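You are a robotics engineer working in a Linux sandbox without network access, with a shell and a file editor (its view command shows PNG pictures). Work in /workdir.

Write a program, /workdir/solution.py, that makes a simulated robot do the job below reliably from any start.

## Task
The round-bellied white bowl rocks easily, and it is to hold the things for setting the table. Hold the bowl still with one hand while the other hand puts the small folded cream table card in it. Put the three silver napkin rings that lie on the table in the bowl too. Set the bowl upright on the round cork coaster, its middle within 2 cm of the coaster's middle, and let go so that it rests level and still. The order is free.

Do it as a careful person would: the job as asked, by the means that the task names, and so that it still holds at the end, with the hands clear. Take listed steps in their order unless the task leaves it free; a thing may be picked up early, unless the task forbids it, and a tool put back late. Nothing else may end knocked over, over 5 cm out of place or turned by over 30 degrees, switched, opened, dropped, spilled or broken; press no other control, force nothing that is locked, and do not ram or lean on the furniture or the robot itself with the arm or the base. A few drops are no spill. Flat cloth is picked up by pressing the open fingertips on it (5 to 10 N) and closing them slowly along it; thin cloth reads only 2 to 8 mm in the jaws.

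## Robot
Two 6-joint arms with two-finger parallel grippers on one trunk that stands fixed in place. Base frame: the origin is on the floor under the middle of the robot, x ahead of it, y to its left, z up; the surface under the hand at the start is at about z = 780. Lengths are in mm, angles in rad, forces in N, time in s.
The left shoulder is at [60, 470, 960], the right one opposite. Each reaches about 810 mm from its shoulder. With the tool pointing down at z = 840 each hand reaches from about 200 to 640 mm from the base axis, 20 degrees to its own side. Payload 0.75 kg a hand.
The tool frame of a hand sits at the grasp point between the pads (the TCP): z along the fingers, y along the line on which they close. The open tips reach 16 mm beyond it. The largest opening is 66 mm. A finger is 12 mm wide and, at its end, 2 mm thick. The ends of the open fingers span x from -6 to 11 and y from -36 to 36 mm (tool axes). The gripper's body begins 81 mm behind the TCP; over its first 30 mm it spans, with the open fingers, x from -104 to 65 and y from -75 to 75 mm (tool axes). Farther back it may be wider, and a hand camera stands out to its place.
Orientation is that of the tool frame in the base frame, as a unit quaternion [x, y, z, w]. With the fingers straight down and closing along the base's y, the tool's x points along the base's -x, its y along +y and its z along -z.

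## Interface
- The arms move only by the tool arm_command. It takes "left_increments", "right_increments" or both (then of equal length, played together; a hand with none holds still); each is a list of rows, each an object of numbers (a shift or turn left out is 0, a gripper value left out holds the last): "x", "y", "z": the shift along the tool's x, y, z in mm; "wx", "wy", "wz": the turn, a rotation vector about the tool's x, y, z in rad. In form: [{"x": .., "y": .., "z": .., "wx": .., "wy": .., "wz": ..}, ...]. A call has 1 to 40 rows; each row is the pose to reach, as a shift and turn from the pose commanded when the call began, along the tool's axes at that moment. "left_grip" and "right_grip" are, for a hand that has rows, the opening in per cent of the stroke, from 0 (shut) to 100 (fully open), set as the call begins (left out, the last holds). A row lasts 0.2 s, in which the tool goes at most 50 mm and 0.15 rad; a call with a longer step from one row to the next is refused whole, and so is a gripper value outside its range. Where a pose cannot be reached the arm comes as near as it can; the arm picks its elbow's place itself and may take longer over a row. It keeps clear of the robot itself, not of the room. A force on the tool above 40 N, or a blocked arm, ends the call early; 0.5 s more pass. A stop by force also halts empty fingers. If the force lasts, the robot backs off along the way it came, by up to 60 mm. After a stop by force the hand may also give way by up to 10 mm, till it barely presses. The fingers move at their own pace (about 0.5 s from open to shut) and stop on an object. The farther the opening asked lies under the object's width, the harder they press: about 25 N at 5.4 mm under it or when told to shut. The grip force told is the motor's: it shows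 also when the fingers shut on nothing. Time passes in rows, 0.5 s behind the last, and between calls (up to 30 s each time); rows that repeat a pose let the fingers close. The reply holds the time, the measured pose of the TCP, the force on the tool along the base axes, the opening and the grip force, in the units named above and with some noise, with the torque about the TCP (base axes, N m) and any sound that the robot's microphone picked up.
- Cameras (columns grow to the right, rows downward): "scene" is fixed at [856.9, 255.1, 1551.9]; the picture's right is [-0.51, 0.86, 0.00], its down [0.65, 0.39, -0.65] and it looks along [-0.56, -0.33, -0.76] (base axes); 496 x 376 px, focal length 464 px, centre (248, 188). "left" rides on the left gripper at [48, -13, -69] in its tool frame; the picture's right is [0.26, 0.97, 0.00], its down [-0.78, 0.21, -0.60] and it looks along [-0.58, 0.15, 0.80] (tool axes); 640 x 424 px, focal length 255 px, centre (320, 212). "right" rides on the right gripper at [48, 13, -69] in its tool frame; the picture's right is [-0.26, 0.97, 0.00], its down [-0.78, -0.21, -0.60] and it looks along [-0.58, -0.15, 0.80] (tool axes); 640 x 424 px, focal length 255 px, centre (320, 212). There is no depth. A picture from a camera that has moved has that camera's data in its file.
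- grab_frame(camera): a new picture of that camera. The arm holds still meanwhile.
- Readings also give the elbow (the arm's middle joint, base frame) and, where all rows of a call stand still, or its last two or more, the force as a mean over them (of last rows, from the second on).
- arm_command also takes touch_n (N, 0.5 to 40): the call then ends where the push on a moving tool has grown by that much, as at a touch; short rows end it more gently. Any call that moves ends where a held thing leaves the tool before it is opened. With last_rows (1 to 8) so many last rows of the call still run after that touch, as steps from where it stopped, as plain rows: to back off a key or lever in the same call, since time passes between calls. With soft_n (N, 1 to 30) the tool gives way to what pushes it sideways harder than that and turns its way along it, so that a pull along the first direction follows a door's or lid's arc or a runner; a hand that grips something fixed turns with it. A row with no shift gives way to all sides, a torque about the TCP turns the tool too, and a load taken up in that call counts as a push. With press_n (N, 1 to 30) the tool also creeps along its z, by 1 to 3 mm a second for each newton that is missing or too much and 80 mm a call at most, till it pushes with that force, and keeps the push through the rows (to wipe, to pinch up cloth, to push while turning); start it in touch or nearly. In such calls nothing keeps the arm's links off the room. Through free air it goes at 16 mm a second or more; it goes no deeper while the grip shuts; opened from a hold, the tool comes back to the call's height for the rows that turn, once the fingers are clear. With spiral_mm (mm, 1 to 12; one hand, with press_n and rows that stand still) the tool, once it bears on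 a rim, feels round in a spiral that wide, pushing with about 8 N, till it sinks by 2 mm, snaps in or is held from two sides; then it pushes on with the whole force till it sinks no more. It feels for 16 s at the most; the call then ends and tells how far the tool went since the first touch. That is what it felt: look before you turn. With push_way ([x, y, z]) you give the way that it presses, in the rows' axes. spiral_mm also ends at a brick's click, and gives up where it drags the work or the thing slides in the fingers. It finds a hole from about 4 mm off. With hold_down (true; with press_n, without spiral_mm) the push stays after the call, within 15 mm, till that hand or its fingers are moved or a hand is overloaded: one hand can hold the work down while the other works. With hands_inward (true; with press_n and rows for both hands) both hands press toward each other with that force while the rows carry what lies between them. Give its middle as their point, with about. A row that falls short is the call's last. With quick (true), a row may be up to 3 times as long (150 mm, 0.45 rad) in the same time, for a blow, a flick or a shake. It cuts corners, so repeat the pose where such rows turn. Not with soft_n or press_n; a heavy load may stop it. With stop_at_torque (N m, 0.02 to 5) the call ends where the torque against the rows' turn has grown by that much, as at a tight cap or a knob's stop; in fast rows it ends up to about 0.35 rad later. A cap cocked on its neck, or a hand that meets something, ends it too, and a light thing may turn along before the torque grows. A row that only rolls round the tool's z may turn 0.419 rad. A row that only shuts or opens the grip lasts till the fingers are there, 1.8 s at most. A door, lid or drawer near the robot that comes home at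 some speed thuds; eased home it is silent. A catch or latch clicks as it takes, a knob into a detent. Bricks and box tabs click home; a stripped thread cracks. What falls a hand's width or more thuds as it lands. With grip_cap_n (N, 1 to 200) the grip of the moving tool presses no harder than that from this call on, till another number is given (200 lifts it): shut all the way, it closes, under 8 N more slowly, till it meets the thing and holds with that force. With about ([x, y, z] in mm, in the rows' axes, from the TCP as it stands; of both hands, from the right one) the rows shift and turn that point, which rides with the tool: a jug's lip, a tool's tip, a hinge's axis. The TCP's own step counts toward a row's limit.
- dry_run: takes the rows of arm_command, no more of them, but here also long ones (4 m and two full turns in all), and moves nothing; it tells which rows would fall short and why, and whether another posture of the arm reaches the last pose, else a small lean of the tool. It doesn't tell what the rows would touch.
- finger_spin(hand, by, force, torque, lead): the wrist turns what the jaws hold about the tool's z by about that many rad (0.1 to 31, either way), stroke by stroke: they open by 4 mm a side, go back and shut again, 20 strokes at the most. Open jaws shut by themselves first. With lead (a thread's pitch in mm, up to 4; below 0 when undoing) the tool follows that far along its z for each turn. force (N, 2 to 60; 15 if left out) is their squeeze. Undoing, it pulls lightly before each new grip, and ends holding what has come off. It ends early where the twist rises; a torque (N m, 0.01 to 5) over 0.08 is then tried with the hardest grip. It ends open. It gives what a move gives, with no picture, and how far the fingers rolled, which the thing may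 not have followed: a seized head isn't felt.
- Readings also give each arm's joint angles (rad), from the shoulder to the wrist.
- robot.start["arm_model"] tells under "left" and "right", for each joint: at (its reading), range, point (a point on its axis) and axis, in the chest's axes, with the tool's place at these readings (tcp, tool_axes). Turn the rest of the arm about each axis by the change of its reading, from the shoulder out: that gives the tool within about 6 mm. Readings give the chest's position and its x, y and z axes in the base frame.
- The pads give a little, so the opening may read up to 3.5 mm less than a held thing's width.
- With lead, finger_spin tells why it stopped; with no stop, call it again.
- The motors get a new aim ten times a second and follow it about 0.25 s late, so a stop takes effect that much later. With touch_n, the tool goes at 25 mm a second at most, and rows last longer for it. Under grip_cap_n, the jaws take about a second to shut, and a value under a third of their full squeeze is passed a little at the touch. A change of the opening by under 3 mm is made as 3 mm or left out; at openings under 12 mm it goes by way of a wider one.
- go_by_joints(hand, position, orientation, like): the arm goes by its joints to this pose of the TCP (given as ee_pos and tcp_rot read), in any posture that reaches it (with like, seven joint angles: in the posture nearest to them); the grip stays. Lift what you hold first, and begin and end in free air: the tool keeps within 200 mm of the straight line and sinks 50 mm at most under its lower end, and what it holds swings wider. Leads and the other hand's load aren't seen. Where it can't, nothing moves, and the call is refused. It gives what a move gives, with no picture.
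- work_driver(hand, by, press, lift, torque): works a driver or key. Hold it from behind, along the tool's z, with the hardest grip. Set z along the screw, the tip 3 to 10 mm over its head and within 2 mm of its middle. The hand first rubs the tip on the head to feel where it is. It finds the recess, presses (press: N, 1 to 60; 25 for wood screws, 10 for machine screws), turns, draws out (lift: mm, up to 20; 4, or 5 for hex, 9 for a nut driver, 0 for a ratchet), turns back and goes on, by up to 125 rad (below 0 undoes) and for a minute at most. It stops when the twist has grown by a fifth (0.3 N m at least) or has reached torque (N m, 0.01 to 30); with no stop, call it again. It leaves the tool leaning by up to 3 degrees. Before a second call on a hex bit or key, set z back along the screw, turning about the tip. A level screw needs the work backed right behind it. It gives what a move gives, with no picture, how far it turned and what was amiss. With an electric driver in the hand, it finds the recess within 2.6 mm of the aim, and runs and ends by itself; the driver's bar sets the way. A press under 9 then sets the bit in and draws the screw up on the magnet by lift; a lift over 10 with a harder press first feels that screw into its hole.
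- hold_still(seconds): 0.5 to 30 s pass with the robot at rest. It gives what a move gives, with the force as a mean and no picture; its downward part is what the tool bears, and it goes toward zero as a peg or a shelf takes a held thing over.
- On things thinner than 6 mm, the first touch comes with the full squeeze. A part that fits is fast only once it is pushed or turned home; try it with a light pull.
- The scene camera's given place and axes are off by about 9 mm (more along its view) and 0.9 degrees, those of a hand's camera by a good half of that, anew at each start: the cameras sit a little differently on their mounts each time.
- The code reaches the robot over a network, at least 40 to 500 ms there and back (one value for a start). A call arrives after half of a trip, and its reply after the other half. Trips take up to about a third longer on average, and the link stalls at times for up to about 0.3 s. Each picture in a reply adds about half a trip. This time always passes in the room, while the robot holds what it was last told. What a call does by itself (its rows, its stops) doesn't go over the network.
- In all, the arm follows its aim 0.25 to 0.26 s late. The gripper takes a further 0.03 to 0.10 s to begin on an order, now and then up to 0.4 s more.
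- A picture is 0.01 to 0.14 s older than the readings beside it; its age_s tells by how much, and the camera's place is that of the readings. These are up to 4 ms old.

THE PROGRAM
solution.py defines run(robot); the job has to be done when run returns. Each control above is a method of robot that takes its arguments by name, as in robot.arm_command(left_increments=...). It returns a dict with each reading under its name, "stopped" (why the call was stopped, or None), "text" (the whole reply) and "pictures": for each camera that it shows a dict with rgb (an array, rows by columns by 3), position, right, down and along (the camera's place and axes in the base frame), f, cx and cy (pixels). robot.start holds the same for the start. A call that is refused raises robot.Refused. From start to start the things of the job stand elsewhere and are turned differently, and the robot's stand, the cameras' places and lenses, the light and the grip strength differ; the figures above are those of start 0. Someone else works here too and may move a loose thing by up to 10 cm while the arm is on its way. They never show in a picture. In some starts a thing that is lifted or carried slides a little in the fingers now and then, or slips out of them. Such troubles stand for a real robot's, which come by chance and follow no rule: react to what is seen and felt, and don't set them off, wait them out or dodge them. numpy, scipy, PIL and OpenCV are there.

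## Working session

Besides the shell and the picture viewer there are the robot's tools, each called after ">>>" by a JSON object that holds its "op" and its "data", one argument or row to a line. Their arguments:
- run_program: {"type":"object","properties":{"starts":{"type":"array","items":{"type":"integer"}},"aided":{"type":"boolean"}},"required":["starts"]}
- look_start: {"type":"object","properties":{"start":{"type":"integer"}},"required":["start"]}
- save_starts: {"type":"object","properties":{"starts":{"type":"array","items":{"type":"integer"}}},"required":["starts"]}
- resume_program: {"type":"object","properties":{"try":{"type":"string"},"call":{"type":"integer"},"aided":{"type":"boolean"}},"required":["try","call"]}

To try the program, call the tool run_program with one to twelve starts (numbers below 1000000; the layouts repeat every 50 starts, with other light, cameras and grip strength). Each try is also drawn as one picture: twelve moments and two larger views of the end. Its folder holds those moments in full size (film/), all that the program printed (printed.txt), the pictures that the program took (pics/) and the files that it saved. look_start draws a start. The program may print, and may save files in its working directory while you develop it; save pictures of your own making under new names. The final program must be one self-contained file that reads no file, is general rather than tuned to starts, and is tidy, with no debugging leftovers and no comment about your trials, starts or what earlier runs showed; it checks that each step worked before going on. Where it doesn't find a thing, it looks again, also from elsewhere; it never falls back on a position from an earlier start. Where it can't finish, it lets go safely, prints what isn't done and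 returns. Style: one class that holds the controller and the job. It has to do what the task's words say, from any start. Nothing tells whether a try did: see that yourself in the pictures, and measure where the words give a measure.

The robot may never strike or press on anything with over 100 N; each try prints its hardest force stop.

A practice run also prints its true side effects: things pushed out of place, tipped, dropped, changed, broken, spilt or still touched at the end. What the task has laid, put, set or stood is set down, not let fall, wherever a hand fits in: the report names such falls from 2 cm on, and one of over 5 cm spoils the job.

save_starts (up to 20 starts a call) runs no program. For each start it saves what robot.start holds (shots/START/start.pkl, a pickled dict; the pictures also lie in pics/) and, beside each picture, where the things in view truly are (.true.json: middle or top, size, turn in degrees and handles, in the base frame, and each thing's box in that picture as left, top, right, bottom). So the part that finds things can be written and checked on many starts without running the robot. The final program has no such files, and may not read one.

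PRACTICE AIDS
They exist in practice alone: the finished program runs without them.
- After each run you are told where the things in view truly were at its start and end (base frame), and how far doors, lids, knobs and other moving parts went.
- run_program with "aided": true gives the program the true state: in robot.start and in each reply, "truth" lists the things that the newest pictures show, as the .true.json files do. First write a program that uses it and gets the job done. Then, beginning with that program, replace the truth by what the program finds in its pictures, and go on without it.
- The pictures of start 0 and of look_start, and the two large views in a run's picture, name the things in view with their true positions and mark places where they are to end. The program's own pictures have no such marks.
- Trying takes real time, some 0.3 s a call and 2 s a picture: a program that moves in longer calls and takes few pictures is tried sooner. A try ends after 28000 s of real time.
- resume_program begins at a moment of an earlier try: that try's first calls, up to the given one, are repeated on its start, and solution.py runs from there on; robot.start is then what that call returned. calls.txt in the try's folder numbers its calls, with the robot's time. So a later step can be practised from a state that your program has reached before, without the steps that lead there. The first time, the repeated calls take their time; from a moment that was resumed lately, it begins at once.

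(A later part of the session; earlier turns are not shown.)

```bash
cd /workdir && cat sol/c_vision.py
```

```text
# ---------------------------------------------------------------- pictures

def make_view(picture):
    """A picture's camera with three channels: brightness, red over blue, and green tinge."""
    rgb = np.asarray(picture["rgb"], np.float32)
    red, green, blue = np.log(cv2.GaussianBlur(rgb, (0, 0), 0.7) + 10).transpose(2, 0, 1)
    tinge = cv2.GaussianBlur(green - 0.6 * red - 0.4 * blue, (0, 0), 1.0)
    return SimpleNamespace(
        place=np.array(picture["position"], float),
        axes=np.array([picture["right"], picture["down"], picture["along"]], float).T,
        focal=picture["f"], centre=np.array([picture["cx"], picture["cy"]]),
        pixels=np.dstack([(red + green + blue) / 3, red - blue, tinge,
                          cv2.dilate(rgb[..., 0], np.ones((3, 3))) < 252]).astype(np.float32))


def project(view, points):
    """Pixel positions of points, and the pixels per mm there."""
    local = (points - view.place) @ view.axes
    scale = view.focal / np.maximum(local[..., 2:], 1.0)
    return local[..., :2] * scale + view.centre, scale


def sample(view, uv):
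    """The channels at pixel positions; NaN outside the picture and where it is masked."""
    flat = np.clip(uv, -9, 9999).astype(np.float32).reshape(-1, uv.shape[-2], 2)
    parts = [cv2.remap(view.pixels, flat[i:i + 30000], None, cv2.INTER_LINEAR,
                       borderValue=(np.nan,) * 4) for i in range(0, len(flat), 30000)]
    values = np.concatenate(parts).reshape(uv.shape[:-1] + (4,))
    return SimpleNamespace(bright=values[..., 0], warm=values[..., 1], green=values[..., 2],
                           unclipped=values[..., 3])


def mask(view, points, margin=2):
    """Blank out the convex hull of points."""
    cover = np.zeros(view.pixels.shape[:2], np.uint8)
    uv = np.clip(project(view, points)[0], -9999, 9999)
    cv2.fillConvexPoly(cover, cv2.convexHull(uv.astype(np.int32)), 1)
    view.pixels[cv2.dilate(cover, np.ones((2 * margin + 1,) * 2, np.uint8)) > 0] = np.nan


def table_colour(view):
    """The channels' usual values on the bare table."""
    top = sample(view, project(view, grid(np.arange(270, 600, 8), np.arange(-440, 440, 8), [TABLE]))[0])
    wood = top.warm > np.nanpercentile(top.warm, 70) - 0.15
    clear = wood & (top.unclipped >= np.percentile(top.unclipped[wood], 95))
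    return SimpleNamespace(bright=np.median(top.bright[wood]), warm=np.median(top.warm[clear]),
                           green=np.median(top.green[clear]))


def trace(view, points, tangents):
    """An outline in the picture: pixel positions, outward normals and pixels per mm."""
    uv, scale = project(view, points)
    along = project(view, points + 0.5 * tangents)[0] - uv
    along /= np.linalg.norm(along, axis=-1, keepdims=True) + 1e-9
    return uv, along[..., ::-1] * [-1, 1], scale


# Each of these tells how well a pixel fits a thing's outline: 1 or more is a clear fit.

def finger_edge(view, uv, out, scale):
    return (sample(view, uv - 1.2 * out).bright - sample(view, uv + 1.2 * out).bright) / 0.4


def ring_edge(view, uv, out, scale):
    """The ring's polished lip is a thin colourless line between reflections of the table."""
    step = np.maximum(2.0, 1.7 * scale) * out
    inner, a, b, c, outer = (sample(view, uv + k * step) for k in (-1, -0.3, 0, 0.3, 1))
    return (np.minimum(inner.warm, outer.warm) - (a.warm + 2 * b.warm + c.warm) / 4) / 0.08


def far_ring_edge(view, uv, out, scale):
    """From afar a ring is a dark hole with a lighter lip."""
    inner, lip, outer = (sample(view, uv + k * scale * out) for k in (-7, 0, 12))
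    dark = (np.minimum(lip.bright, outer.bright + 0.15) - inner.bright) / 0.25
    grey = (np.minimum(inner.warm, outer.warm + 0.03) - lip.warm) / 0.08
    wood = (outer.green > view.table.green - 0.05) & (outer.bright > view.table.bright - 0.8)
    return (np.clip(dark, -1, 1) + np.clip(grey, -1, 1)) / 2 * wood


def lying_ring_edge(view, uv, out, scale):
    """A ring on its side mirrors the grey room from one lip to the other."""
    middle, inner, outer = (sample(view, uv + k * out) for k in (-10 * scale, -2, 2))
    grey = np.maximum(middle.warm, inner.warm) < view.table.warm - 0.08
    return (outer.warm - inner.warm + 0.2 * abs(inner.bright - outer.bright)) / 0.15 * grey


def bowl_edge(view, uv, out, scale):
    """The bowl's lip is white, and whiter than whatever lies behind it."""
    inner, outer = sample(view, uv - 1.5 * out), sample(view, uv + 1.5 * out)
    step = np.maximum(outer.warm - inner.warm, 0) + 0.5 * (inner.bright - outer.bright)
    return step / 0.2 * (inner.bright > view.table.bright - 0.6) * (inner.warm < view.table.warm - 0.1)


def coaster_edge(view, uv, out, scale):
    """Cork is more orange than the table all the way in, and speckled."""
    step = np.maximum(1.5, 1.5 * scale) * out
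    inner, outer = ([sample(view, uv + side * k * step) for k in (1, 2, 3)] for side in (-1, 1))
    rise = np.min([pixel.warm for pixel in inner], 0) - np.max([pixel.warm for pixel in outer], 0)
    rise = 0.5 * rise + 0.5 * (inner[0].warm - outer[0].warm)
    return rise / 0.13 * (inner[1].green > view.table.green - 0.05) * (inner[1].warm > view.table.warm + 0.08)


def card_edge(view, uv, out, scale):
    """The card is a shade greener than the table, and its edges are sharp."""
    inner, outer = sample(view, uv - 1.7 * out), sample(view, uv + 1.7 * out)
    behind = np.where(outer.unclipped > 0.5, outer.green, view.table.green)
    tinge = (inner.green - behind) / 0.04 * inner.unclipped
    sharp = (abs(inner.bright - outer.bright) + abs(inner.warm - outer.warm)) / 0.25
    return (0.7 * np.clip(tinge, 0, 2) + 0.5 * np.minimum(sharp, 1)) * like_paper(view, inner)


def like_paper(view, pixel):
    return ((pixel.green > view.table.green + 0.012) & (pixel.bright > view.table.bright - 0.8)
            & (pixel.warm < view.table.warm + 0.15))


def paper_near(view, places):
    """Whether there is any card colour at a card's height over each place."""
    core = places[:, None] + np.outer((25, 35, 45), UP)
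    return like_paper(view, sample(view, project(view, core)[0])).any(1)


def card_outline(view, place, corners, count=8):
    """The parts of the card's edges that have card on one side only in this view."""
    leaves = project(view, place + corners)[0].astype(np.float32)[LEAVES]

    def covered(pixel):
        return any(cv2.pointPolygonTest(leaf, tuple(pixel.tolist()), False) > 0 for leaf in leaves)

    points, tangents = [], []
    for a, b in (0, 1), (1, 2), (2, 3), (3, 0), (1, 4), (4, 5), (5, 0):
        along = (corners[b] - corners[a]) / np.linalg.norm(corners[b] - corners[a])
        line = corners[a] + np.linspace(0.1, 0.9, count)[:, None] * (corners[b] - corners[a])
        for point, pixel, out in zip(line, *trace(view, place + line, along)[:2]):
            side = covered(pixel - 2 * out) - covered(pixel + 2 * out)
            if side:
                points.append(point)
                tangents.append(side * along)
    return np.array(points).reshape(-1, 3), np.array(tangents).reshape(-1, 3)


def rate(view, outline, edge, places):
    """How much of an outline shows at each of the places (0 to 1)."""
    points, tangents = outline
    fits = edge(view, *trace(view, places[:, None] + points, tangents))
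    seen = np.isfinite(fits).sum(1)
    return np.clip(np.nan_to_num(fits), 0, 1).sum(1) / np.maximum(seen, 0.5 * len(points))


def peaks(places, scores, count, spacing):
    """Indices of the best places, no two of them nearer than spacing."""
    scores, best = scores.copy(), []
    while len(best) < count and scores.max(initial=0) > 0:
        best.append(scores.argmax())
        scores[apart(places, places[best[-1]]) < spacing] = 0
    return best


def refine(view, outline, edge, place, start, slack):
    """Shift and turn an outline from start onto the picture's edges; slack is its spread about place.

    Gives the new place, the turn, the share of the outline seen and the share of that which fits.
    """
    points, tangents = outline
    middle = points.mean(0)
    change, slack = np.r_[start - place, 0, 0, 0], np.asarray(slack, float)

    def placed(by, local=points):
        return place + middle + by[:3] + (local - middle) @ turn(by[3:]).T

    for reach in (8, 6, 4, 3, 2):
        uv, out, scale = trace(view, placed(change), tangents @ turn(change[3:]).T)
        steps = np.arange(-reach, reach + 0.1, 0.5)
        fits = edge(view, uv[:, None] + steps[:, None] * out[:, None], out[:, None], scale[:, None])
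        seen = np.isfinite(fits[:, len(steps) // 2])
        fits = np.nan_to_num(fits, nan=-1)
        best = fits.argmax(1)
        found = (fits.max(1) > 0.3) & (best > 0) & (best < len(steps) - 1)
        goals = uv + steps[best, None] * out
        for _ in range(3):
            now = project(view, placed(change))[0]
            errors = ((goals - now) * out).sum(1)
            slopes = np.stack([((project(view, placed(change + nudge))[0] - now) * out).sum(1) / nudge.sum()
                               for nudge in np.diag([0.1] * 3 + [0.001] * 3)], 1)
            weights = found / (1 + (errors / max(0.8, reach / 4)) ** 2) ** 2
            change += np.linalg.solve(slopes.T @ (slopes * weights[:, None]) + np.diag(slack ** -2),
                                      slopes.T @ (weights * errors) - change / slack ** 2)
    good = np.clip(fits.max(1), 0, 1) * (found & (abs(errors) < 1.2))
    return SimpleNamespace(place=placed(change, np.zeros(3)), turn=turn(change[3:]), seen=seen.mean(),
                           quality=good.sum() / max(seen.sum(), 0.25 * len(seen)))


def outline_of(view, thing):
    """What to look for: a thing's outline about its place, and the test for its edge."""
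    if thing.kind == "card":
        return card_outline(view, thing.place, card_corners(thing.lying) @ thing.axes.T), card_edge
    if thing.kind == "bowl":
        return circle(BOWL_RADIUS - 0.5, BOWL_HEIGHT - 1), bowl_edge
    if thing.kind == "coaster":
        points, tangents = circle(COASTER_RADIUS, 0, 48)
        points[points @ (view.place - thing.place) < 0, 2] = COASTER_HEIGHT
        return (points, tangents), coaster_edge
    if thing.lying:  # the upper parts of the ring's two lips
        points, tangents = (part[9:28] for part in circle(RING_RADIUS, 0))
        points = on_its_side(np.vstack([points, points + RING_HEIGHT * UP]))
        tangents = np.vstack([tangents, -tangents])[:, [2, 0, 1]]
        return (points @ thing.axes.T, tangents @ thing.axes.T), lying_ring_edge
    points, tangents = circle(RING_RADIUS - 2, RING_HEIGHT, 48)
    return (points @ thing.axes.T, tangents @ thing.axes.T), ring_edge


def seek(view, thing, reach, spin=0.0, allowed=None):
    """The best fit for a thing within reach of its place and spin of its turn, or None."""
    scale = project(view, thing.place + 30 * UP)[1][0]
    heights = (-18, -9, 0, 9, 18) if thing.kind == "bowl" and reach > 20 else (-8, 0, 8)
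    places = patch(thing.place, reach, np.clip(1.6 / scale, 1.2, 3.0), heights)
    if allowed is not None:
        places = places[allowed(places)]
    if thing.kind == "card" and reach > 50 and len(places):
        places = places[paper_near(view, places)]
    if not len(places):
        return None
    turns = [turn(angle * UP) @ thing.axes for angle in np.linspace(-spin, spin, int(spin / (5 * DEG)) + 1)]
    scores = []
    for axes in turns:
        (points, tangents), edge = outline_of(view, moved(thing, axes=axes))
        scores.append(rate(view, (points[::2], tangents[::2]), edge, places))
    scores, fits = np.array(scores), []
    tilt = 0.02 if thing.kind == "ring" or reach < 20 else 0.05
    slack = [reach / 3] * 2 + [min(reach / 3, 12), tilt, tilt, 0.1 if spin else 0.001]
    for i in peaks(places, scores.max(0), 4, 8):
        guess = moved(thing, places[i], turns[scores[:, i].argmax()])
        fit = refine(view, *outline_of(view, guess), thing.place, guess.place, slack)
        fit.axes = fit.turn @ guess.axes
        fits.append(fit)
    return max(fits, key=lambda fit: fit.quality * min(fit.seen + 0.3, 1), default=None)


def shows_ring(view, place):
    """Whether a ring's edges break up the smooth inside of the bowl at a place."""
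    uv, scale = project(view, patch(place, 20, 2))
    edges = np.max([abs(sample(view, uv + 2 * scale * way).bright + sample(view, uv - 2 * scale * way).bright
                        - 2 * sample(view, uv).bright) for way in np.eye(2)], 0)
    return (edges > 0.15).sum() > 0.2 * max(np.isfinite(edges).sum(), 0.3 * len(edges))


def shows_card(view, bowl):
    """Whether a good part of the bowl's mouth is cream rather than white or silver."""
    inside = sample(view, project(view, patch(bowl.place + BOWL_HEIGHT * UP, BOWL_RADIUS - 7, 3))[0])
    cream = inside.green - view.table.green + 0.2 * (inside.warm - view.table.warm)
    return (cream > 0.012).sum() > 0.2 * max(np.isfinite(cream).sum(), 0.3 * len(cream))


def coaster_under(view, bowl):
    """The coaster's place, from the part of its edge that shows under the bowl, or None."""
    mask(view, carried(frame_of(bowl), body(bowl)), 3)
    coaster = make_thing("coaster", on_table(bowl.place))
    places = patch(coaster.place, 50, 1.5)
    scores = rate(view, *outline_of(view, coaster), places)
    return places[scores.argmax()] if scores.max() > 0.22 else None
```

```bash
cd /workdir && sed -n 1,340p sol/d_job.py
```

```text
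# ---------------------------------------------------------------- the robot and the job

class BowlFiller:
    """Runs both arms and does the job. A step that doesn't work out raises RuntimeError."""

    def __init__(self, robot):
        self.robot, self.reading = robot, robot.start
        self.left, self.right = self.hands = [
            SimpleNamespace(name=name, shoulder=shoulder, aim=self.read(name), lean=np.zeros(3), rise=0.0,
                            mount=(np.zeros(3), np.eye(3)), load=None, grasp=None, width=0.0, view=None)
            for name, shoulder in SHOULDER.items()]
        self.bowl = self.coaster = self.card = self.station = None
        self.loose = []  # rings and card that are not in the bowl yet
        self.lost = []  # those that are nowhere to be seen
        self.slots = list(RING_SLOTS)  # those still free
        self.placed = self.finished = False  # the bowl was set on the coaster, and seen to stand there
        self.setbacks = 0  # mishaps since the last step that worked
        self.random = np.random.default_rng(0)

    # ------------------------------------------------------------ moving

    def read(self, name):
        return pose(self.reading[name + "_ee_pos"], Rotation.from_quat(self.reading[name + "_tcp_rot"]).as_matrix())

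    def opening(self, hand):
        return self.reading[hand.name + "_opening"]

    def where(self, hand):
        """The hand's pose: its reading, put right by the lean and height that its camera has shown."""
        read = self.read(hand.name)
        return pose(read[:3, 3] + hand.rise * UP, turn(hand.lean) @ read[:3, :3])

    def roll(self, hand, frames):
        """How far tool poses are turned from the arm's own plane."""
        return wrap(lean_and_yaw(frames[..., :3, :3])[1] - bearing(frames[..., :3, 3] - hand.shoulder))

    def stretch(self, hand, frames):
        return np.linalg.norm(backed(frames, WRIST)[..., :3, 3] - hand.shoulder, axis=-1)

    def bend(self, hand, frames):
        """The angle by which the fingers point below the forearm."""
        wrist = backed(frames, WRIST)[..., :3, 3] - hand.shoulder
        forearm = (np.arctan2(wrist[..., 2], apart(wrist, 0))
                   - np.arccos(np.minimum(self.stretch(hand, frames) / ARM, 1)))
        fingers = frames[..., :3, 2]
        return wrap(forearm - np.arctan2(fingers[..., 2], (fingers * heading(bearing(wrist))).sum(-1)))

    def way(self, hand, start, end, step=35.0, angle=0.1):
        """Poses from start to end that don't wind up the wrist."""
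        ends = np.array([start, end])
        leans = lean_and_yaw(ends[:, :3, :3])[0]
        yaws = bearing(ends[:, :3, 3] - hand.shoulder) + self.roll(hand, ends)
        swing = np.hypot(np.linalg.norm(leans[1] - leans[0]), yaws[1] - yaws[0])
        count = int(max(np.linalg.norm(end[:3, 3] - start[:3, 3]) / step, swing / angle)) + 1
        places, leans, yaws = (np.linspace(a, b, count + 1)[1:] for a, b in (ends[:, :3, 3], leans, yaws))
        return pose(places, turn(leans) @ pointing_down(yaws))

    def command(self, hand, frames, grip=None, **options):
        """Send a hand through poses, given as its readings are, and check that all went well."""
        if grip is not None:
            options[hand.name + "_grip"] = grip
        for first in range(0, len(frames), 40):
            part = frames[first:first + 40]
            options[hand.name + "_increments"] = [
                dict(zip(("x", "y", "z", "wx", "wy", "wz"), map(float, (*step[:3, 3], *turn_of(step[:3, :3])))))
                for step in np.linalg.inv(hand.aim) @ part]
            self.reading = self.robot.arm_command(**options)
            hand.aim = part[-1]
            trouble = self.reading["stopped"] or ("out of reach" if "out of reach" in self.reading["text"] else None)
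            if trouble:
                hand.aim = self.read(hand.name)
            for each in self.hands:
                if each.load is not None:
                    self.check_load(each, each is hand and "left the tool" in str(trouble))
            if trouble:
                raise RuntimeError(f"the {hand.name} hand stopped: {trouble}")

    def check_load(self, hand, gone):
        """Notice a load that has left the fingers, or a bowl that has slid until they hold only its lip."""
        thing, gone = hand.load, gone or not self.holds(hand)
        slid = thing is self.bowl and self.opening(hand) < LIP_OPENING <= hand.width
        hand.width = self.opening(hand)
        if gone or slid:
            below = self.where(hand) @ np.linalg.inv(hand.grasp)
            thing.place, thing.axes, thing.sure = on_table(below[:3, 3]), turn(bearing(below[:3, 0]) * UP), False
            hand.load, hand.grasp = None if gone else thing, backed(hand.grasp, LIP_SLIDE)
            raise RuntimeError(f"the {thing.kind} {'slipped out of' if gone else 'slid in'} the {hand.name} hand")

    def move(self, hand, goal, step=35.0, corrections=0, grip=None):
        """Go straight to a pose. Each correction adds what the soft arm trails its command by."""
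        goal = pose(goal[:3, 3] - hand.rise * UP, turn(-hand.lean) @ goal[:3, :3])
        for attempt in range(max(corrections, 1)):
            aim, read = goal, self.read(hand.name)
            if attempt and np.linalg.norm(read[:3, 3] - goal[:3, 3]) < 2.5:
                break
            if corrections:
                trail = np.clip(hand.aim[:3, 3] - read[:3, 3], -25, 25)
                aim = pose(goal[:3, 3] + trail, hand.aim[:3, :3] @ read[:3, :3].T @ goal[:3, :3])
            wrist = backed(aim, WRIST)[:3, 3] - hand.shoulder
            aim = shifted(aim, wrist * min((ARM - 9) / np.linalg.norm(wrist) - 1, 0))
            gently = hand.load is not None
            frames = self.way(hand, hand.aim, aim, min(step, 25) if gently else step, 0.08 if gently else 0.11)
            self.command(hand, np.concatenate([frames, frames[-1:]]), grip)

    def set_grip(self, hand, grip, force=200):
        self.command(hand, np.array([hand.aim] * 5), grip, grip_cap_n=force)

    def holds(self, hand):
        low, high = handling(hand.load).holding
        return low < self.opening(hand) < high

    # ------------------------------------------------------------ planning

    def obstacles(self, but=()):
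        return [thing for thing in (self.bowl, self.coaster, *self.loose) if not any(thing is other for other in but)]

    def room(self, hand, frames, opening, but=()):
        """The clearance of a hand and its load in each of the poses."""
        shape = hand_points(opening)
        points = carried(frames, shape)
        x, y, z = np.moveaxis(points, -1, 0)
        back = max([DECOR_EDGE] + [thing.place[0] + 45 for thing in self.loose])
        gaps = [z[:, shape[:, 2] < -20] - TABLE, np.maximum(x - PLATFORM_EDGE, z - PLATFORM_TOP),
                np.maximum(back - x, z - DECOR_TOP)]
        if hand.load is not None:
            points = np.hstack([points, carried(frames @ np.linalg.inv(hand.grasp), body(hand.load))])
        gaps += [gap(thing, points) for thing in self.obstacles([*but, hand.load])]
        return np.hstack(gaps).min(1)

    def strain(self, hand, frames, opening, but=()):
        """What speaks against each of the poses and the way into it; infinite where it can't be done."""
        stretch, roll = self.stretch(hand, frames), abs(self.roll(hand, frames))
        able = ((stretch < FULL_REACH) & (roll < ROLL_LIMIT) & (self.bend(hand, frames) > LEAST_BEND)
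                & (self.bend(hand, backed(frames, 115)) < MOST_BEND))
        strain = np.full(len(frames), np.inf)
        if able.any():
            room = np.min([self.room(hand, backed(frames[able], by), opening, but) for by in (0, 35, 75)], 0)
            strain[able] = np.where(room > 2, 2.0 * np.maximum(25 - room, 0), np.inf)
        strain += self.random.uniform(0, 6 * self.setbacks, len(frames))  # after a mishap, try another way
        return strain + 0.6 * np.maximum(stretch - EASY_REACH, 0) + 0.08 * roll / DEG

    def within_reach(self, hand, target, anchor, axes):
        """The pose that puts anchor (tool frame) on target, leaning no more than the reach demands."""
        outward = bearing(target - hand.shoulder)
        for angle in np.arange(0, 50, 2) * DEG:
            leant = leaning(outward, -angle) @ axes
            frame = pose(target - leant @ anchor, leant)
            if self.stretch(hand, frame) < EASY_REACH + 5:
                break
        return frame

    def at_height(self, hand, frame, height):
        """A pose lifted to a height, and drawn in as far as the reach demands."""
        frame = shifted(frame, (height - frame[2, 3]) * UP)
        inward = -heading(bearing(frame[:3, 3] - hand.shoulder))
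        return shifted(frame, max(self.stretch(hand, frame) - FULL_REACH + 8, 0) * inward)

    def travel(self, hand, goal, grip=None):
        """Go up, across at the lowest clear height, and down to a pose."""
        start = self.where(hand)
        needed = 10 if hand.load is not None else 25
        lowest = min(start[2, 3], goal[2, 3])
        for height in np.arange(lowest, 1060, 15):
            high = [self.at_height(hand, frame, max(height, frame[2, 3])) for frame in (start, goal)]
            frames = shifted(self.way(hand, *high, 15.0), -SAG * UP)
            if self.room(hand, frames, self.opening(hand) if grip is None else 66).min() > needed:
                break
        if high[0][2, 3] > start[2, 3] + 3:
            self.move(hand, high[0])
        self.move(hand, high[1], grip=grip)
        if high[1][2, 3] > goal[2, 3] + 3:
            self.move(hand, goal)

    def park(self, hand):
        place = np.array([290, 0.9 * hand.shoulder[1], 1000])
        if np.linalg.norm(self.where(hand)[:3, 3] - place) > 40:
            self.travel(hand, pose(place, pointing_down(bearing(place - hand.shoulder))))

    def make_way_for(self, hand):
        for other in self.hands:
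            if other is not hand and other.load is None:
                self.park(other)

    # ------------------------------------------------------------ looking

    def picture(self, camera):
        return self.robot.grab_frame(camera=camera)["pictures"][camera]

    def calibrate(self, hand):
        """Find how the camera really sits on the hand from where it sees the fingertips."""
        view, tool = make_view(self.picture(hand.name)), self.read(hand.name)
        outline = [part @ tool[:3, :3].T for part in finger_outline(self.opening(hand))]
        places = patch(tool[:3, 3], 14, 1, np.arange(-16, 17, 2))
        best = places[rate(view, outline, finger_edge, places).argmax()]
        fit = refine(view, outline, finger_edge, best, best, [6, 6, 6, 0.008, 0.008, 0.008])
        if fit.quality < 0.7:
            return False
        shift = tool[:3, 3] + fit.turn.T @ (view.place - fit.place) - view.place
        hand.mount = view.axes.T @ shift, view.axes.T @ fit.turn.T @ view.axes
        return True

    def hand_view(self, hand):
        """A picture from a hand, with its fingers and its load blanked out."""
        view, tool = make_view(self.picture(hand.name)), self.where(hand)
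        view.place, view.axes = view.place + view.axes @ hand.mount[0] + hand.rise * UP, view.axes @ hand.mount[1]
        self.tilt_view(view, tool[:3, 3], hand.lean)
        for side in (-1, 1):
            mask(view, carried(tool, finger_points(self.opening(hand), side)))
        view.table = table_colour(view)
        if hand.load is not None:
            for part in card_corners(hand.load.lying)[LEAVES] if hand.load is self.card else [body(hand.load)]:
                mask(view, carried(tool @ np.linalg.inv(hand.grasp), part), 4)
        hand.view = view
        return view

    @staticmethod
    def tilt_view(view, pivot, lean):
        view.place, view.axes = pivot + turn(lean) @ (view.place - pivot), turn(lean) @ view.axes

    def adopt(self, hand, view, thing, fit):
        """Take over a fit. Things stand level on the table, so any tilt or height in it is the hand's."""
        lean, tcp = np.cross(fit.axes[:, 2], UP), self.where(hand)[:3, 3]
        place = tcp + turn(lean) @ (fit.place - tcp)
        rise = thing.place[2] - place[2]
        self.tilt_view(view, tcp, lean)
        view.place = view.place + rise * UP
        hand.lean, hand.rise = hand.lean + lean, hand.rise + rise
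        thing.place, thing.axes = place + rise * UP, turn(bearing(fit.axes[:, 0]) * UP)

    def spot(self, view, thing, reach, spin, least, guess=None):
        """A convincing fit of a thing near its place, not on top of another thing, or None."""
        others = [other for other in self.obstacles([thing, self.coaster, self.left.load]) if other.sure]

        def allowed(places):
            free = [gap(other, places) > 10 for other in others if thing.kind != "coaster"]
            return np.all(free + [(places[:, :2] > TABLE_CORNERS[0]).all(1), (places[:, :2] < TABLE_CORNERS[1]).all(1)], 0)

        fit = seek(view, guess or thing, reach, spin, allowed)
        bar = (PLAUSIBLE if thing.sure and reach <= 40 else CONVINCING)[thing.kind]
        return fit if fit and fit.quality > bar and fit.seen > least else None

    def sight(self, hand, thing, reach):
        """Look whether a thing is within reach of where it should be, and note its exact place."""
        view = self.hand_view(hand)
        spin = 10 * DEG * (thing.kind == "card" or thing.lying)
        fit = self.spot(view, thing, reach, spin, 0.4 if thing.kind in ("ring", "card") else 0.18)
        if fit is not None:
            self.adopt(hand, view, thing, fit)
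        return fit is not None

    def check(self, hand, thing, reach):
        if not self.sight(hand, thing, reach):
            thing.sure = False
            raise RuntimeError(f"the {thing.kind} is not where it was")

    def scene_places(self, kind, count):
        """Where the scene camera shows things of a kind, the likeliest first, with their scores."""
        view = self.scene
        (x0, y0), (x1, y1) = TABLE_CORNERS
        step = 2.5 if kind == "ring" else 4
        places = grid(np.arange(x0, x1, step), np.arange(y0, y1, step), [TABLE])
        if kind in ("ring", "card"):
            places = places[apart(places, self.bowl.place) > BOWL_RADIUS + 15]
        if kind == "card":
            places = places[paper_near(view, places)]
            if not len(places):
                return []
            outlines = [card_outline(view, np.array([380, 80, TABLE]), card_corners(False) @ turn(yaw * UP).T, 5)
                        for yaw in np.arange(0, 180, 10) * DEG]
            scores = np.max([rate(view, outline, card_edge, places) for outline in outlines], 0)
        else:
            outline, edge = {"bowl": (circle(BOWL_RADIUS, BOWL_HEIGHT - 2, 48), bowl_edge),
                             "coaster": (circle(COASTER_RADIUS, COASTER_HEIGHT, 36), coaster_edge),
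                             "ring": (circle(RING_RADIUS - 1.5, RING_HEIGHT, 20), far_ring_edge)}[kind]
            scores = rate(view, outline, edge, places)
        return [(places[i], scores[i]) for i in peaks(places, scores, count, 36 if kind == "ring" else 70)]

    def scene_view(self, picture=None):
        if picture is None:
            for hand in self.hands:
                self.park(hand)
            picture = self.picture("scene")
        self.scene = make_view(picture)
        self.scene.table = table_colour(self.scene)

    def hand_for(self, place):
        return min(self.hands, key=lambda hand: apart(place, hand.shoulder))

    def look_round(self, thing, place, twist=0.0):
        """Search for a thing from above a place; other things in view are noted too."""
        hand = {"bowl": self.right, "coaster": self.right, "card": self.left}.get(thing.kind, self.hand_for(place))
        if apart(place, hand.shoulder) > 720 or hand.load is not None:
            hand = self.hand_for(place)
        self.make_way_for(hand)
        axes = pointing_down(bearing(place - hand.shoulder) + twist)
        self.travel(hand, self.within_reach(hand, place + 25 * UP, [-40, 0, 185], axes), grip=100)
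        view = self.hand_view(hand)
        fits = []
        for lying in (False, True) if thing.kind == "card" else (False,):
            spin = np.pi * (1 if lying else 0.5 * (thing.kind == "card"))
            guess = make_thing(thing.kind, place, bearing(thing.axes[:, 0]), lying)
            near = thing.kind == "ring" and self.spot(view, thing, 50, spin, 0.5, guess)  # rings look alike
            fit = near or self.spot(view, thing, 135, spin, 0.5, guess)
            if fit is not None:
                fits.append((fit.quality - 0.05 * lying, lying, fit))
        if not fits:
            return False
        _, thing.lying, fit = max(fits, key=lambda entry: entry[0])
        self.adopt(hand, view, thing, fit)
        thing.sure = True
        for other in self.obstacles():
            if not other.sure and apart(other.place, place) < 200:
                fit = self.spot(view, other, 45, np.pi / 2 * (other.kind == "card"), 0.85)
                if fit is not None:
                    self.adopt(hand, view, other, fit)
                    other.sure = True
        return True

    def find(self, thing):
        """Look for a thing at its last place, then where the scene camera suggests, then all over."""
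        last = thing.place
        if self.look_round(thing, last) or self.look_round(thing, last, 70 * DEG):
            return True
        self.scene_view()
        known = [other for other in self.obstacles([thing]) if other.sure]
        hints = [place for place, _ in self.scene_places(thing.kind, 5)
                 if all(apart(place, other.place) > 50 for other in known)]
        sweep = grid([320, 500], np.arange(-420, 421, 168), [TABLE])
        sweep = sweep[np.argsort(apart(sweep, last))]
        return any(self.look_round(thing, place) for place in [*hints[:3], *sweep])

    def survey(self):
        """Find everything roughly in the scene camera's first picture."""
        self.scene_view(self.robot.start["pictures"]["scene"])

        def things(kind, count):  # the search for one that doesn't show begins in the middle of the table
            places = [place for place, _ in self.scene_places(kind, count)]
            places += [on_table(np.mean(TABLE_CORNERS, 0))] * (count - len(places))
```

```bash
cd /workdir && sed -n 341,680p sol/d_job.py
```

```text
            return [make_thing(kind, place) for place in places]

        (self.bowl,) = things("bowl", 1)
        (self.coaster,), (self.card,) = things("coaster", 1), things("card", 1)
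        self.loose = things("ring", 3) + [self.card]

    # ------------------------------------------------------------ handling

    def ring_drop(self, hand, grasp):
        """The best free slot for a ring in this grasp: the slot, the tool's axes and the lean that is amiss."""
        pitch, options = np.arcsin(-grasp[2, 0]), []
        for slot in self.slots[:1] if len(self.slots) == len(RING_SLOTS) else self.slots:
            side = slot.side + bearing(self.bowl.axes[:, 0])
            inward = abs(wrap(side - bearing(self.bowl.place - hand.shoulder))) > 80 * DEG
            wanted = pitch - slot.lean if inward else pitch + slot.lean
            used = np.clip(wanted, 0, slot.lean)
            options.append((slot, pointing_down(side + np.pi * inward) @ pitched(used), abs(wanted - used)))
        return min(options, key=lambda option: option[2])

    def best_grip(self, thing):
        """The hand, the pose in the thing's frame and the strain of the easiest way to take a thing."""
        frames, dislike = grips(thing)
        if thing is self.bowl and len(self.slots) < len(RING_SLOTS):  # keep away from the leaning rings
            sides = bearing(frames[:, :3, 3]) / DEG
            dislike = np.where((sides < 5) & (sides > -155), abs(sides), np.inf)
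        options = []
        for hand in {"bowl": [self.right], "card": [self.left]}.get(thing.kind, self.hands):
            costs = dislike + self.strain(hand, frame_of(thing) @ frames, handling(thing).wide * 0.66, [thing])
            for i in np.flatnonzero(np.isfinite(costs)) if thing.kind == "ring" else ():
                slot, _, amiss = self.ring_drop(hand, frames[i])
                costs[i] += 0.5 * min(amiss, slot.slack) / DEG + 25 * (amiss > slot.slack)
            options.append((hand, frames[costs.argmin()], costs.min()))
        return min(options, key=lambda option: option[2])

    def take(self, thing):
        """Close in on a thing, looking on the way, and grip it."""
        hand, grasp, strain = self.best_grip(thing)
        if not np.isfinite(strain):
            raise RuntimeError(f"no hand can get at the {thing.kind}")
        self.make_way_for(hand)
        self.travel(hand, backed(frame_of(thing) @ grasp, 115), grip=handling(thing).wide)
        self.move(hand, backed(frame_of(thing) @ grasp, 80))
        self.check(hand, thing, 35)
        self.move(hand, backed(frame_of(thing) @ grasp, 35), 15, 1)
        self.check(hand, thing, 15)
        self.move(hand, frame_of(thing) @ grasp, 10, 2)
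        self.set_grip(hand, 0, 3 if thing.kind == "card" else 200)
        grasp = np.linalg.inv(frame_of(thing)) @ self.where(hand)
        if thing.kind != "bowl" and not thing.lying:  # the fingers have centred it
            grasp = shifted(grasp, -grasp[:3, 1] * (grasp[:3, 1] @ (grasp[:3, 3] - 25 * UP)))
        hand.load, hand.grasp, hand.width = thing, grasp, self.opening(hand)
        if not self.holds(hand):
            hand.load, thing.sure = None, False
            raise RuntimeError(f"the {hand.name} hand missed the {thing.kind}")
        return hand

    def lift(self, hand):
        self.move(hand, shifted(self.where(hand), handling(hand.load).lift * UP), 12)

    def let_go(self, hand, retreat):
        thing, hand.load = hand.load, None
        self.set_grip(hand, handling(thing).loose)
        self.move(hand, shifted(self.where(hand), retreat), 15)

    def set_down(self, hand, frame):
        """Carry the load low to a frame on the table and rest it there, still holding."""
        thing, goal = hand.load, frame @ hand.grasp
        if apart(goal[:3, 3], self.where(hand)[:3, 3]) > 12:
            self.travel(hand, shifted(goal, handling(thing).lift * UP))
        self.move(hand, shifted(goal, 15 * UP), 10)
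        self.move(hand, shifted(goal, -2 * UP), 6, 2)
        thing.place, thing.axes = frame[:3, 3], frame[:3, :3]

    def withdraw(self, hand):
        self.let_go(hand, -95 * self.where(hand)[:3, 2])

    # ------------------------------------------------------------ the job

    def in_the_way(self, thing, station):
        """Whether a thing hinders the bowl on its way to a station, or the hands at work there."""
        track = np.linspace(self.bowl.place, station, 12)
        if gap(thing, track).min() < BOWL_RADIUS + (22 if thing.kind == "ring" else 28):
            return True
        return thing.kind == "card" and (thing.place[1] < station[1] + 100 or apart(thing.place, station) < 135)

    def choose_station(self):
        """Where the bowl is filled: in easy reach of both hands, with the least to clear away."""
        places = [place for place in [self.bowl.place, *grid(range(350, 401, 10), range(-70, 31, 10), [TABLE])]
                  if 530 < apart(place, self.left.shoulder) < 600 and 340 < place[0] < 405 and place[1] < 31]

        def effort(place):
            clearing = sum((2 if thing.kind == "card" else 1) * self.in_the_way(thing, place) for thing in self.loose)
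            return (clearing + 10 * (apart(place, self.coaster.place) < 100) + (place is not self.bowl.place)
                    + apart(place, [360, -15, TABLE]) / 200)

        return min(places, key=effort)

    def put_aside(self, hand):
        """Set a ring or the card down on the nearest free place in easy reach."""
        thing, here = hand.load, self.where(hand)[:3, 3]
        places = grid(range(320, 561, 15), range(-260, 341, 15), [TABLE])
        yaws = bearing(places - hand.shoulder) - lean_and_yaw(hand.grasp[:3, :3])[1]
        frames = pose(places, turn(np.outer(yaws, UP)))
        costs = (self.strain(hand, frames @ hand.grasp, 66) + 0.15 * apart(places, here)
                 + np.maximum(apart(places, hand.shoulder) - 555, 0))
        for i in np.argsort(costs)[:np.isfinite(costs).sum()]:
            trial = moved(thing, places[i], frames[i, :3, :3])
            near = [gap(other, carried(frames[i], body(thing))).min() for other in self.obstacles([thing])]
            if min(near) > 35 and not self.in_the_way(trial, self.station):
                self.set_down(hand, frames[i])
                return self.withdraw(hand)
        raise RuntimeError(f"there is no free place for the {thing.kind}")

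    def clear_away(self, thing):
        hand = self.take(thing)
        self.lift(hand)
        self.put_aside(hand)

    def held_side(self, place):
        """Where the right hand holds the bowl at a station: about opposite the left hand's way in."""
        return bearing(place - self.left.shoulder) - 12 * DEG

    def bring_bowl(self):
        hand = self.take(self.bowl)
        self.lift(hand)
        empty = len(self.slots) == len(RING_SLOTS)
        yaw = self.held_side(self.station) - empty * bearing(hand.grasp[:3, 3])
        self.set_down(hand, pose(self.station, turn(yaw * UP)))
        self.withdraw(hand)

    def slot_place(self, slot):
        return self.bowl.place + slot.radius * heading(slot.side + bearing(self.bowl.axes[:, 0])) + slot.height * UP

    def tick_off(self, thing, slot=None):
        self.loose = [other for other in self.loose if other is not thing]
        if slot is not None:
            self.slots.remove(slot)

    def put_ring(self, ring):
        """Take a ring and lower it into a slot in the bowl, or first bring it nearer if it can't lean right."""
        hand = self.take(ring)
        self.lift(hand)
        slot, axes, amiss = self.ring_drop(hand, hand.grasp)
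        if amiss > slot.slack + 3 * DEG:
            return self.put_aside(hand)
        outward = self.slot_place(slot) - self.bowl.place - slot.height * UP
        middle = carried(np.linalg.inv(hand.grasp), body(ring)).mean(0)
        axes = self.within_reach(hand, self.bowl.place + outward + 100 * UP, middle, axes)[:3, :3]

        def over_slot(height):
            return pose(self.bowl.place + outward + height * UP - axes @ middle, axes)

        self.travel(hand, over_slot(BOWL_HEIGHT + 62))
        self.move(hand, over_slot(BOWL_HEIGHT + 45), 12)
        self.check(hand, self.bowl, 35)
        self.move(hand, over_slot(BOWL_HEIGHT + 12), 10, 1)
        self.check(hand, self.bowl, 15)
        self.move(hand, over_slot(slot.height + 25 * amiss + 9 * ring.lying), 7, 2)
        ring.place, ring.sure = self.bowl.place, False
        self.let_go(hand, 115 * UP - 0.4 * outward)
        self.check(hand, self.bowl, 25)
        if not shows_ring(hand.view, self.slot_place(slot)):
            raise RuntimeError("the ring doesn't show in the bowl")
        self.tick_off(ring, slot)

    def put_card(self):
        """The right hand holds the bowl while the left one lays the card in, rolled onto its side."""
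        self.take(self.bowl)
        hand = self.take(self.card)
        self.lift(hand)
        side = bearing(self.bowl.axes[:, 0])
        middle = carried(np.linalg.inv(hand.grasp), [body(self.card)[:, 2].max() / 2 * UP])[0]
        roll = -50 * DEG if self.card.lying and hand.grasp[1, 1] < 0 else 50 * DEG  # the free leaf goes underneath
        axes = leaning(side + np.pi / 2, roll) @ pointing_down(side) @ pitched(20 * DEG)

        def on_the_way(step):
            return pose(self.bowl.place + turn(side * UP) @ CARD_WAY[step] - axes @ middle, axes)

        self.travel(hand, on_the_way(0))
        sighted = False
        for step in range(1, len(CARD_WAY)):
            if step == 3 and not sighted:
                raise RuntimeError("the bowl can't be seen past the card")
            self.move(hand, on_the_way(step), 12, step > 1)
            if step <= 3:
                sighted |= self.sight(hand, self.bowl, 15 if sighted else 40)
        self.card.place, self.card.sure = self.bowl.place, False
        self.let_go(hand, -110 * axes[:, 2])
        self.set_grip(hand, 100)
        self.sight(hand, self.bowl, 25)
        if not shows_card(hand.view, self.bowl):
            raise RuntimeError("the card doesn't show in the bowl")
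        self.tick_off(self.card)

    def set_on_coaster(self):
        """Carry the bowl to the coaster, stopping beside it for a look, and let go."""
        self.park(self.left)
        hand = self.right if self.right.load is not None else self.take(self.bowl)
        self.lift(hand)
        sides = np.arange(-200, 0, 5) * DEG
        turns = turn(np.outer(sides - bearing(hand.grasp[:3, 3]), UP))

        def short_by(distance, height):
            return pose(self.coaster.place + (COASTER_HEIGHT + height) * UP - distance * heading(sides), turns)

        above = handling(self.bowl).lift
        costs = sum(self.strain(hand, frames @ hand.grasp, 30, [self.coaster])
                    for frames in (short_by(0, 0), short_by(55, above)))
        costs += 0.15 * abs(wrap(bearing(turns[..., 0]) - bearing(self.bowl.axes[:, 0]))) / DEG
        rim = carried(short_by(55, above), body(self.bowl))[..., 0]
        costs += np.maximum(rim.max(1) - DECOR_EDGE + 25, 0) + np.maximum(PLATFORM_EDGE + 25 - rim.min(1), 0)
        best = costs.argmin()
        if not np.isfinite(costs[best]):
            raise RuntimeError("the bowl can't be brought over the coaster")
        for distance, reach in (55, 35), (38, 15):
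            self.travel(hand, short_by(distance, above)[best] @ hand.grasp)
            self.check(hand, self.coaster, reach)
        self.set_down(hand, short_by(0, 0)[best])
        self.placed = True
        self.withdraw(hand)

    def inspect(self):
        """Look from the side, where the coaster shows under the bowl, whether the bowl stands on its middle."""
        hand, yaws = self.right, np.arange(-180, 180, 15) * DEG
        frames = pose(self.bowl.place + 140 * UP - 125 * heading(yaws), pointing_down(yaws) @ pitched(32 * DEG))
        costs = self.strain(hand, frames, 66) + 0.5 * np.maximum(NEAR_REACH - self.stretch(hand, frames), 0)
        for i in peaks(frames[:, :3, 3], 1 / (1 + costs), 4, 70):
            self.travel(hand, frames[i], grip=100)
            place = coaster_under(hand.view, self.bowl) if self.sight(hand, self.bowl, 40) else None
            if place is not None:
                self.coaster.place = place
                return apart(place, self.bowl.place) < CENTRED
        self.placed = self.bowl.sure = self.coaster.sure = False
        raise RuntimeError("the coaster doesn't show under the bowl")

    def track_down(self, thing):
        """Find a thing whose place is in doubt. A ring or the card that was last near the bowl may be in it."""
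        if thing.kind in ("bowl", "coaster"):
            if not self.find(thing):
                raise RuntimeError(f"the {thing.kind} is nowhere to be seen")
            return
        near = apart(thing.place, self.bowl.place) < BOWL_RADIUS + 20
        slots = self.slots if near and thing.kind == "ring" else [None]
        if near and self.look_round(self.bowl, self.bowl.place):
            view = self.right.view
            for slot in slots:
                if shows_ring(view, self.slot_place(slot)) if slot else shows_card(view, self.bowl):
                    return self.tick_off(thing, slot)
        if not self.find(thing):
            self.lost.append(thing)
            self.tick_off(thing, slots[0])

    def next_step(self):
        """Do what is due."""
        for thing in self.obstacles():
            if not thing.sure:
                self.track_down(thing)
        if not self.loose:
            if not self.placed:
                self.set_on_coaster()
            self.placed = self.finished = self.inspect()
            return
        if self.station is None:
            self.station = self.choose_station()
        if len(self.slots) == len(RING_SLOTS):
            self.bowl.axes = turn(self.held_side(self.station) * UP)
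        hindering = [thing for thing in self.loose if self.in_the_way(thing, self.station)]
        rings = [thing for thing in self.loose if thing.kind == "ring"]
        if apart(self.bowl.place, self.station) > 22:
            if hindering:
                self.clear_away(min(hindering, key=lambda thing: self.best_grip(thing)[2]))
            else:
                self.bring_bowl()
        elif rings:
            self.put_ring(min(rings, key=lambda ring: self.best_grip(ring)[2]))
        elif hindering:
            self.clear_away(self.card)
        else:
            self.put_card()

    def free_hands(self):
        """After a mishap: get clear, and put what is still held back where it came from."""
        for hand in self.hands:
            here = self.where(hand)
            if hand.load is None and here[2, 3] < 930:
                self.set_grip(hand, max(self.opening(hand) / 0.66 - 1, 55))
                self.move(hand, backed(here, 95), 15)
            elif hand.load is not None:
                if hand.load is not self.bowl and apart(here[:3, 3], self.bowl.place) < BOWL_RADIUS:
                    self.move(hand, backed(here, 70), 15)
                home = frame_of(hand.load)
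                if here[2, 3] > (home @ hand.grasp)[2, 3] + 8:
                    self.set_down(hand, home)
                hand.load.sure = False
                self.withdraw(hand)

    def attempt(self, *steps):
        """Do some steps in turn, and keep count of the mishaps."""
        try:
            for step in steps:
                step()
            self.setbacks = 0
        except (RuntimeError, self.robot.Refused) as trouble:
            print(f"Mishap: {trouble}.")
            self.setbacks += 1

    def get_ready(self):
        self.survey()
        for hand in self.hands:
            if not self.calibrate(hand):
                self.park(hand)
                self.calibrate(hand)

    def get_clear(self):
        for hand in self.hands:
            self.park(hand)

    def run(self):
        self.attempt(self.get_ready)
        for _ in range(MOST_STEPS):
            if self.finished or self.setbacks >= MOST_SETBACKS:
                break
            self.attempt(*[self.free_hands] * bool(self.setbacks), self.next_step)
        for _ in range(MOST_SETBACKS):
            self.attempt(*[self.free_hands] * (not self.finished), self.get_clear)
            if not self.setbacks:
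                break
        undone = [f"a {thing.kind} is not in the bowl" for thing in self.loose]
        undone += [f"a {thing.kind} was lost from sight" for thing in self.lost]
        undone += ["the bowl was not seen on the middle of the coaster"] * (not self.finished)
        print(f"Not done: {'; '.join(undone)}." if undone else "Done: the filled bowl stands on the coaster.")


def run(robot):
    BowlFiller(robot).run()
```

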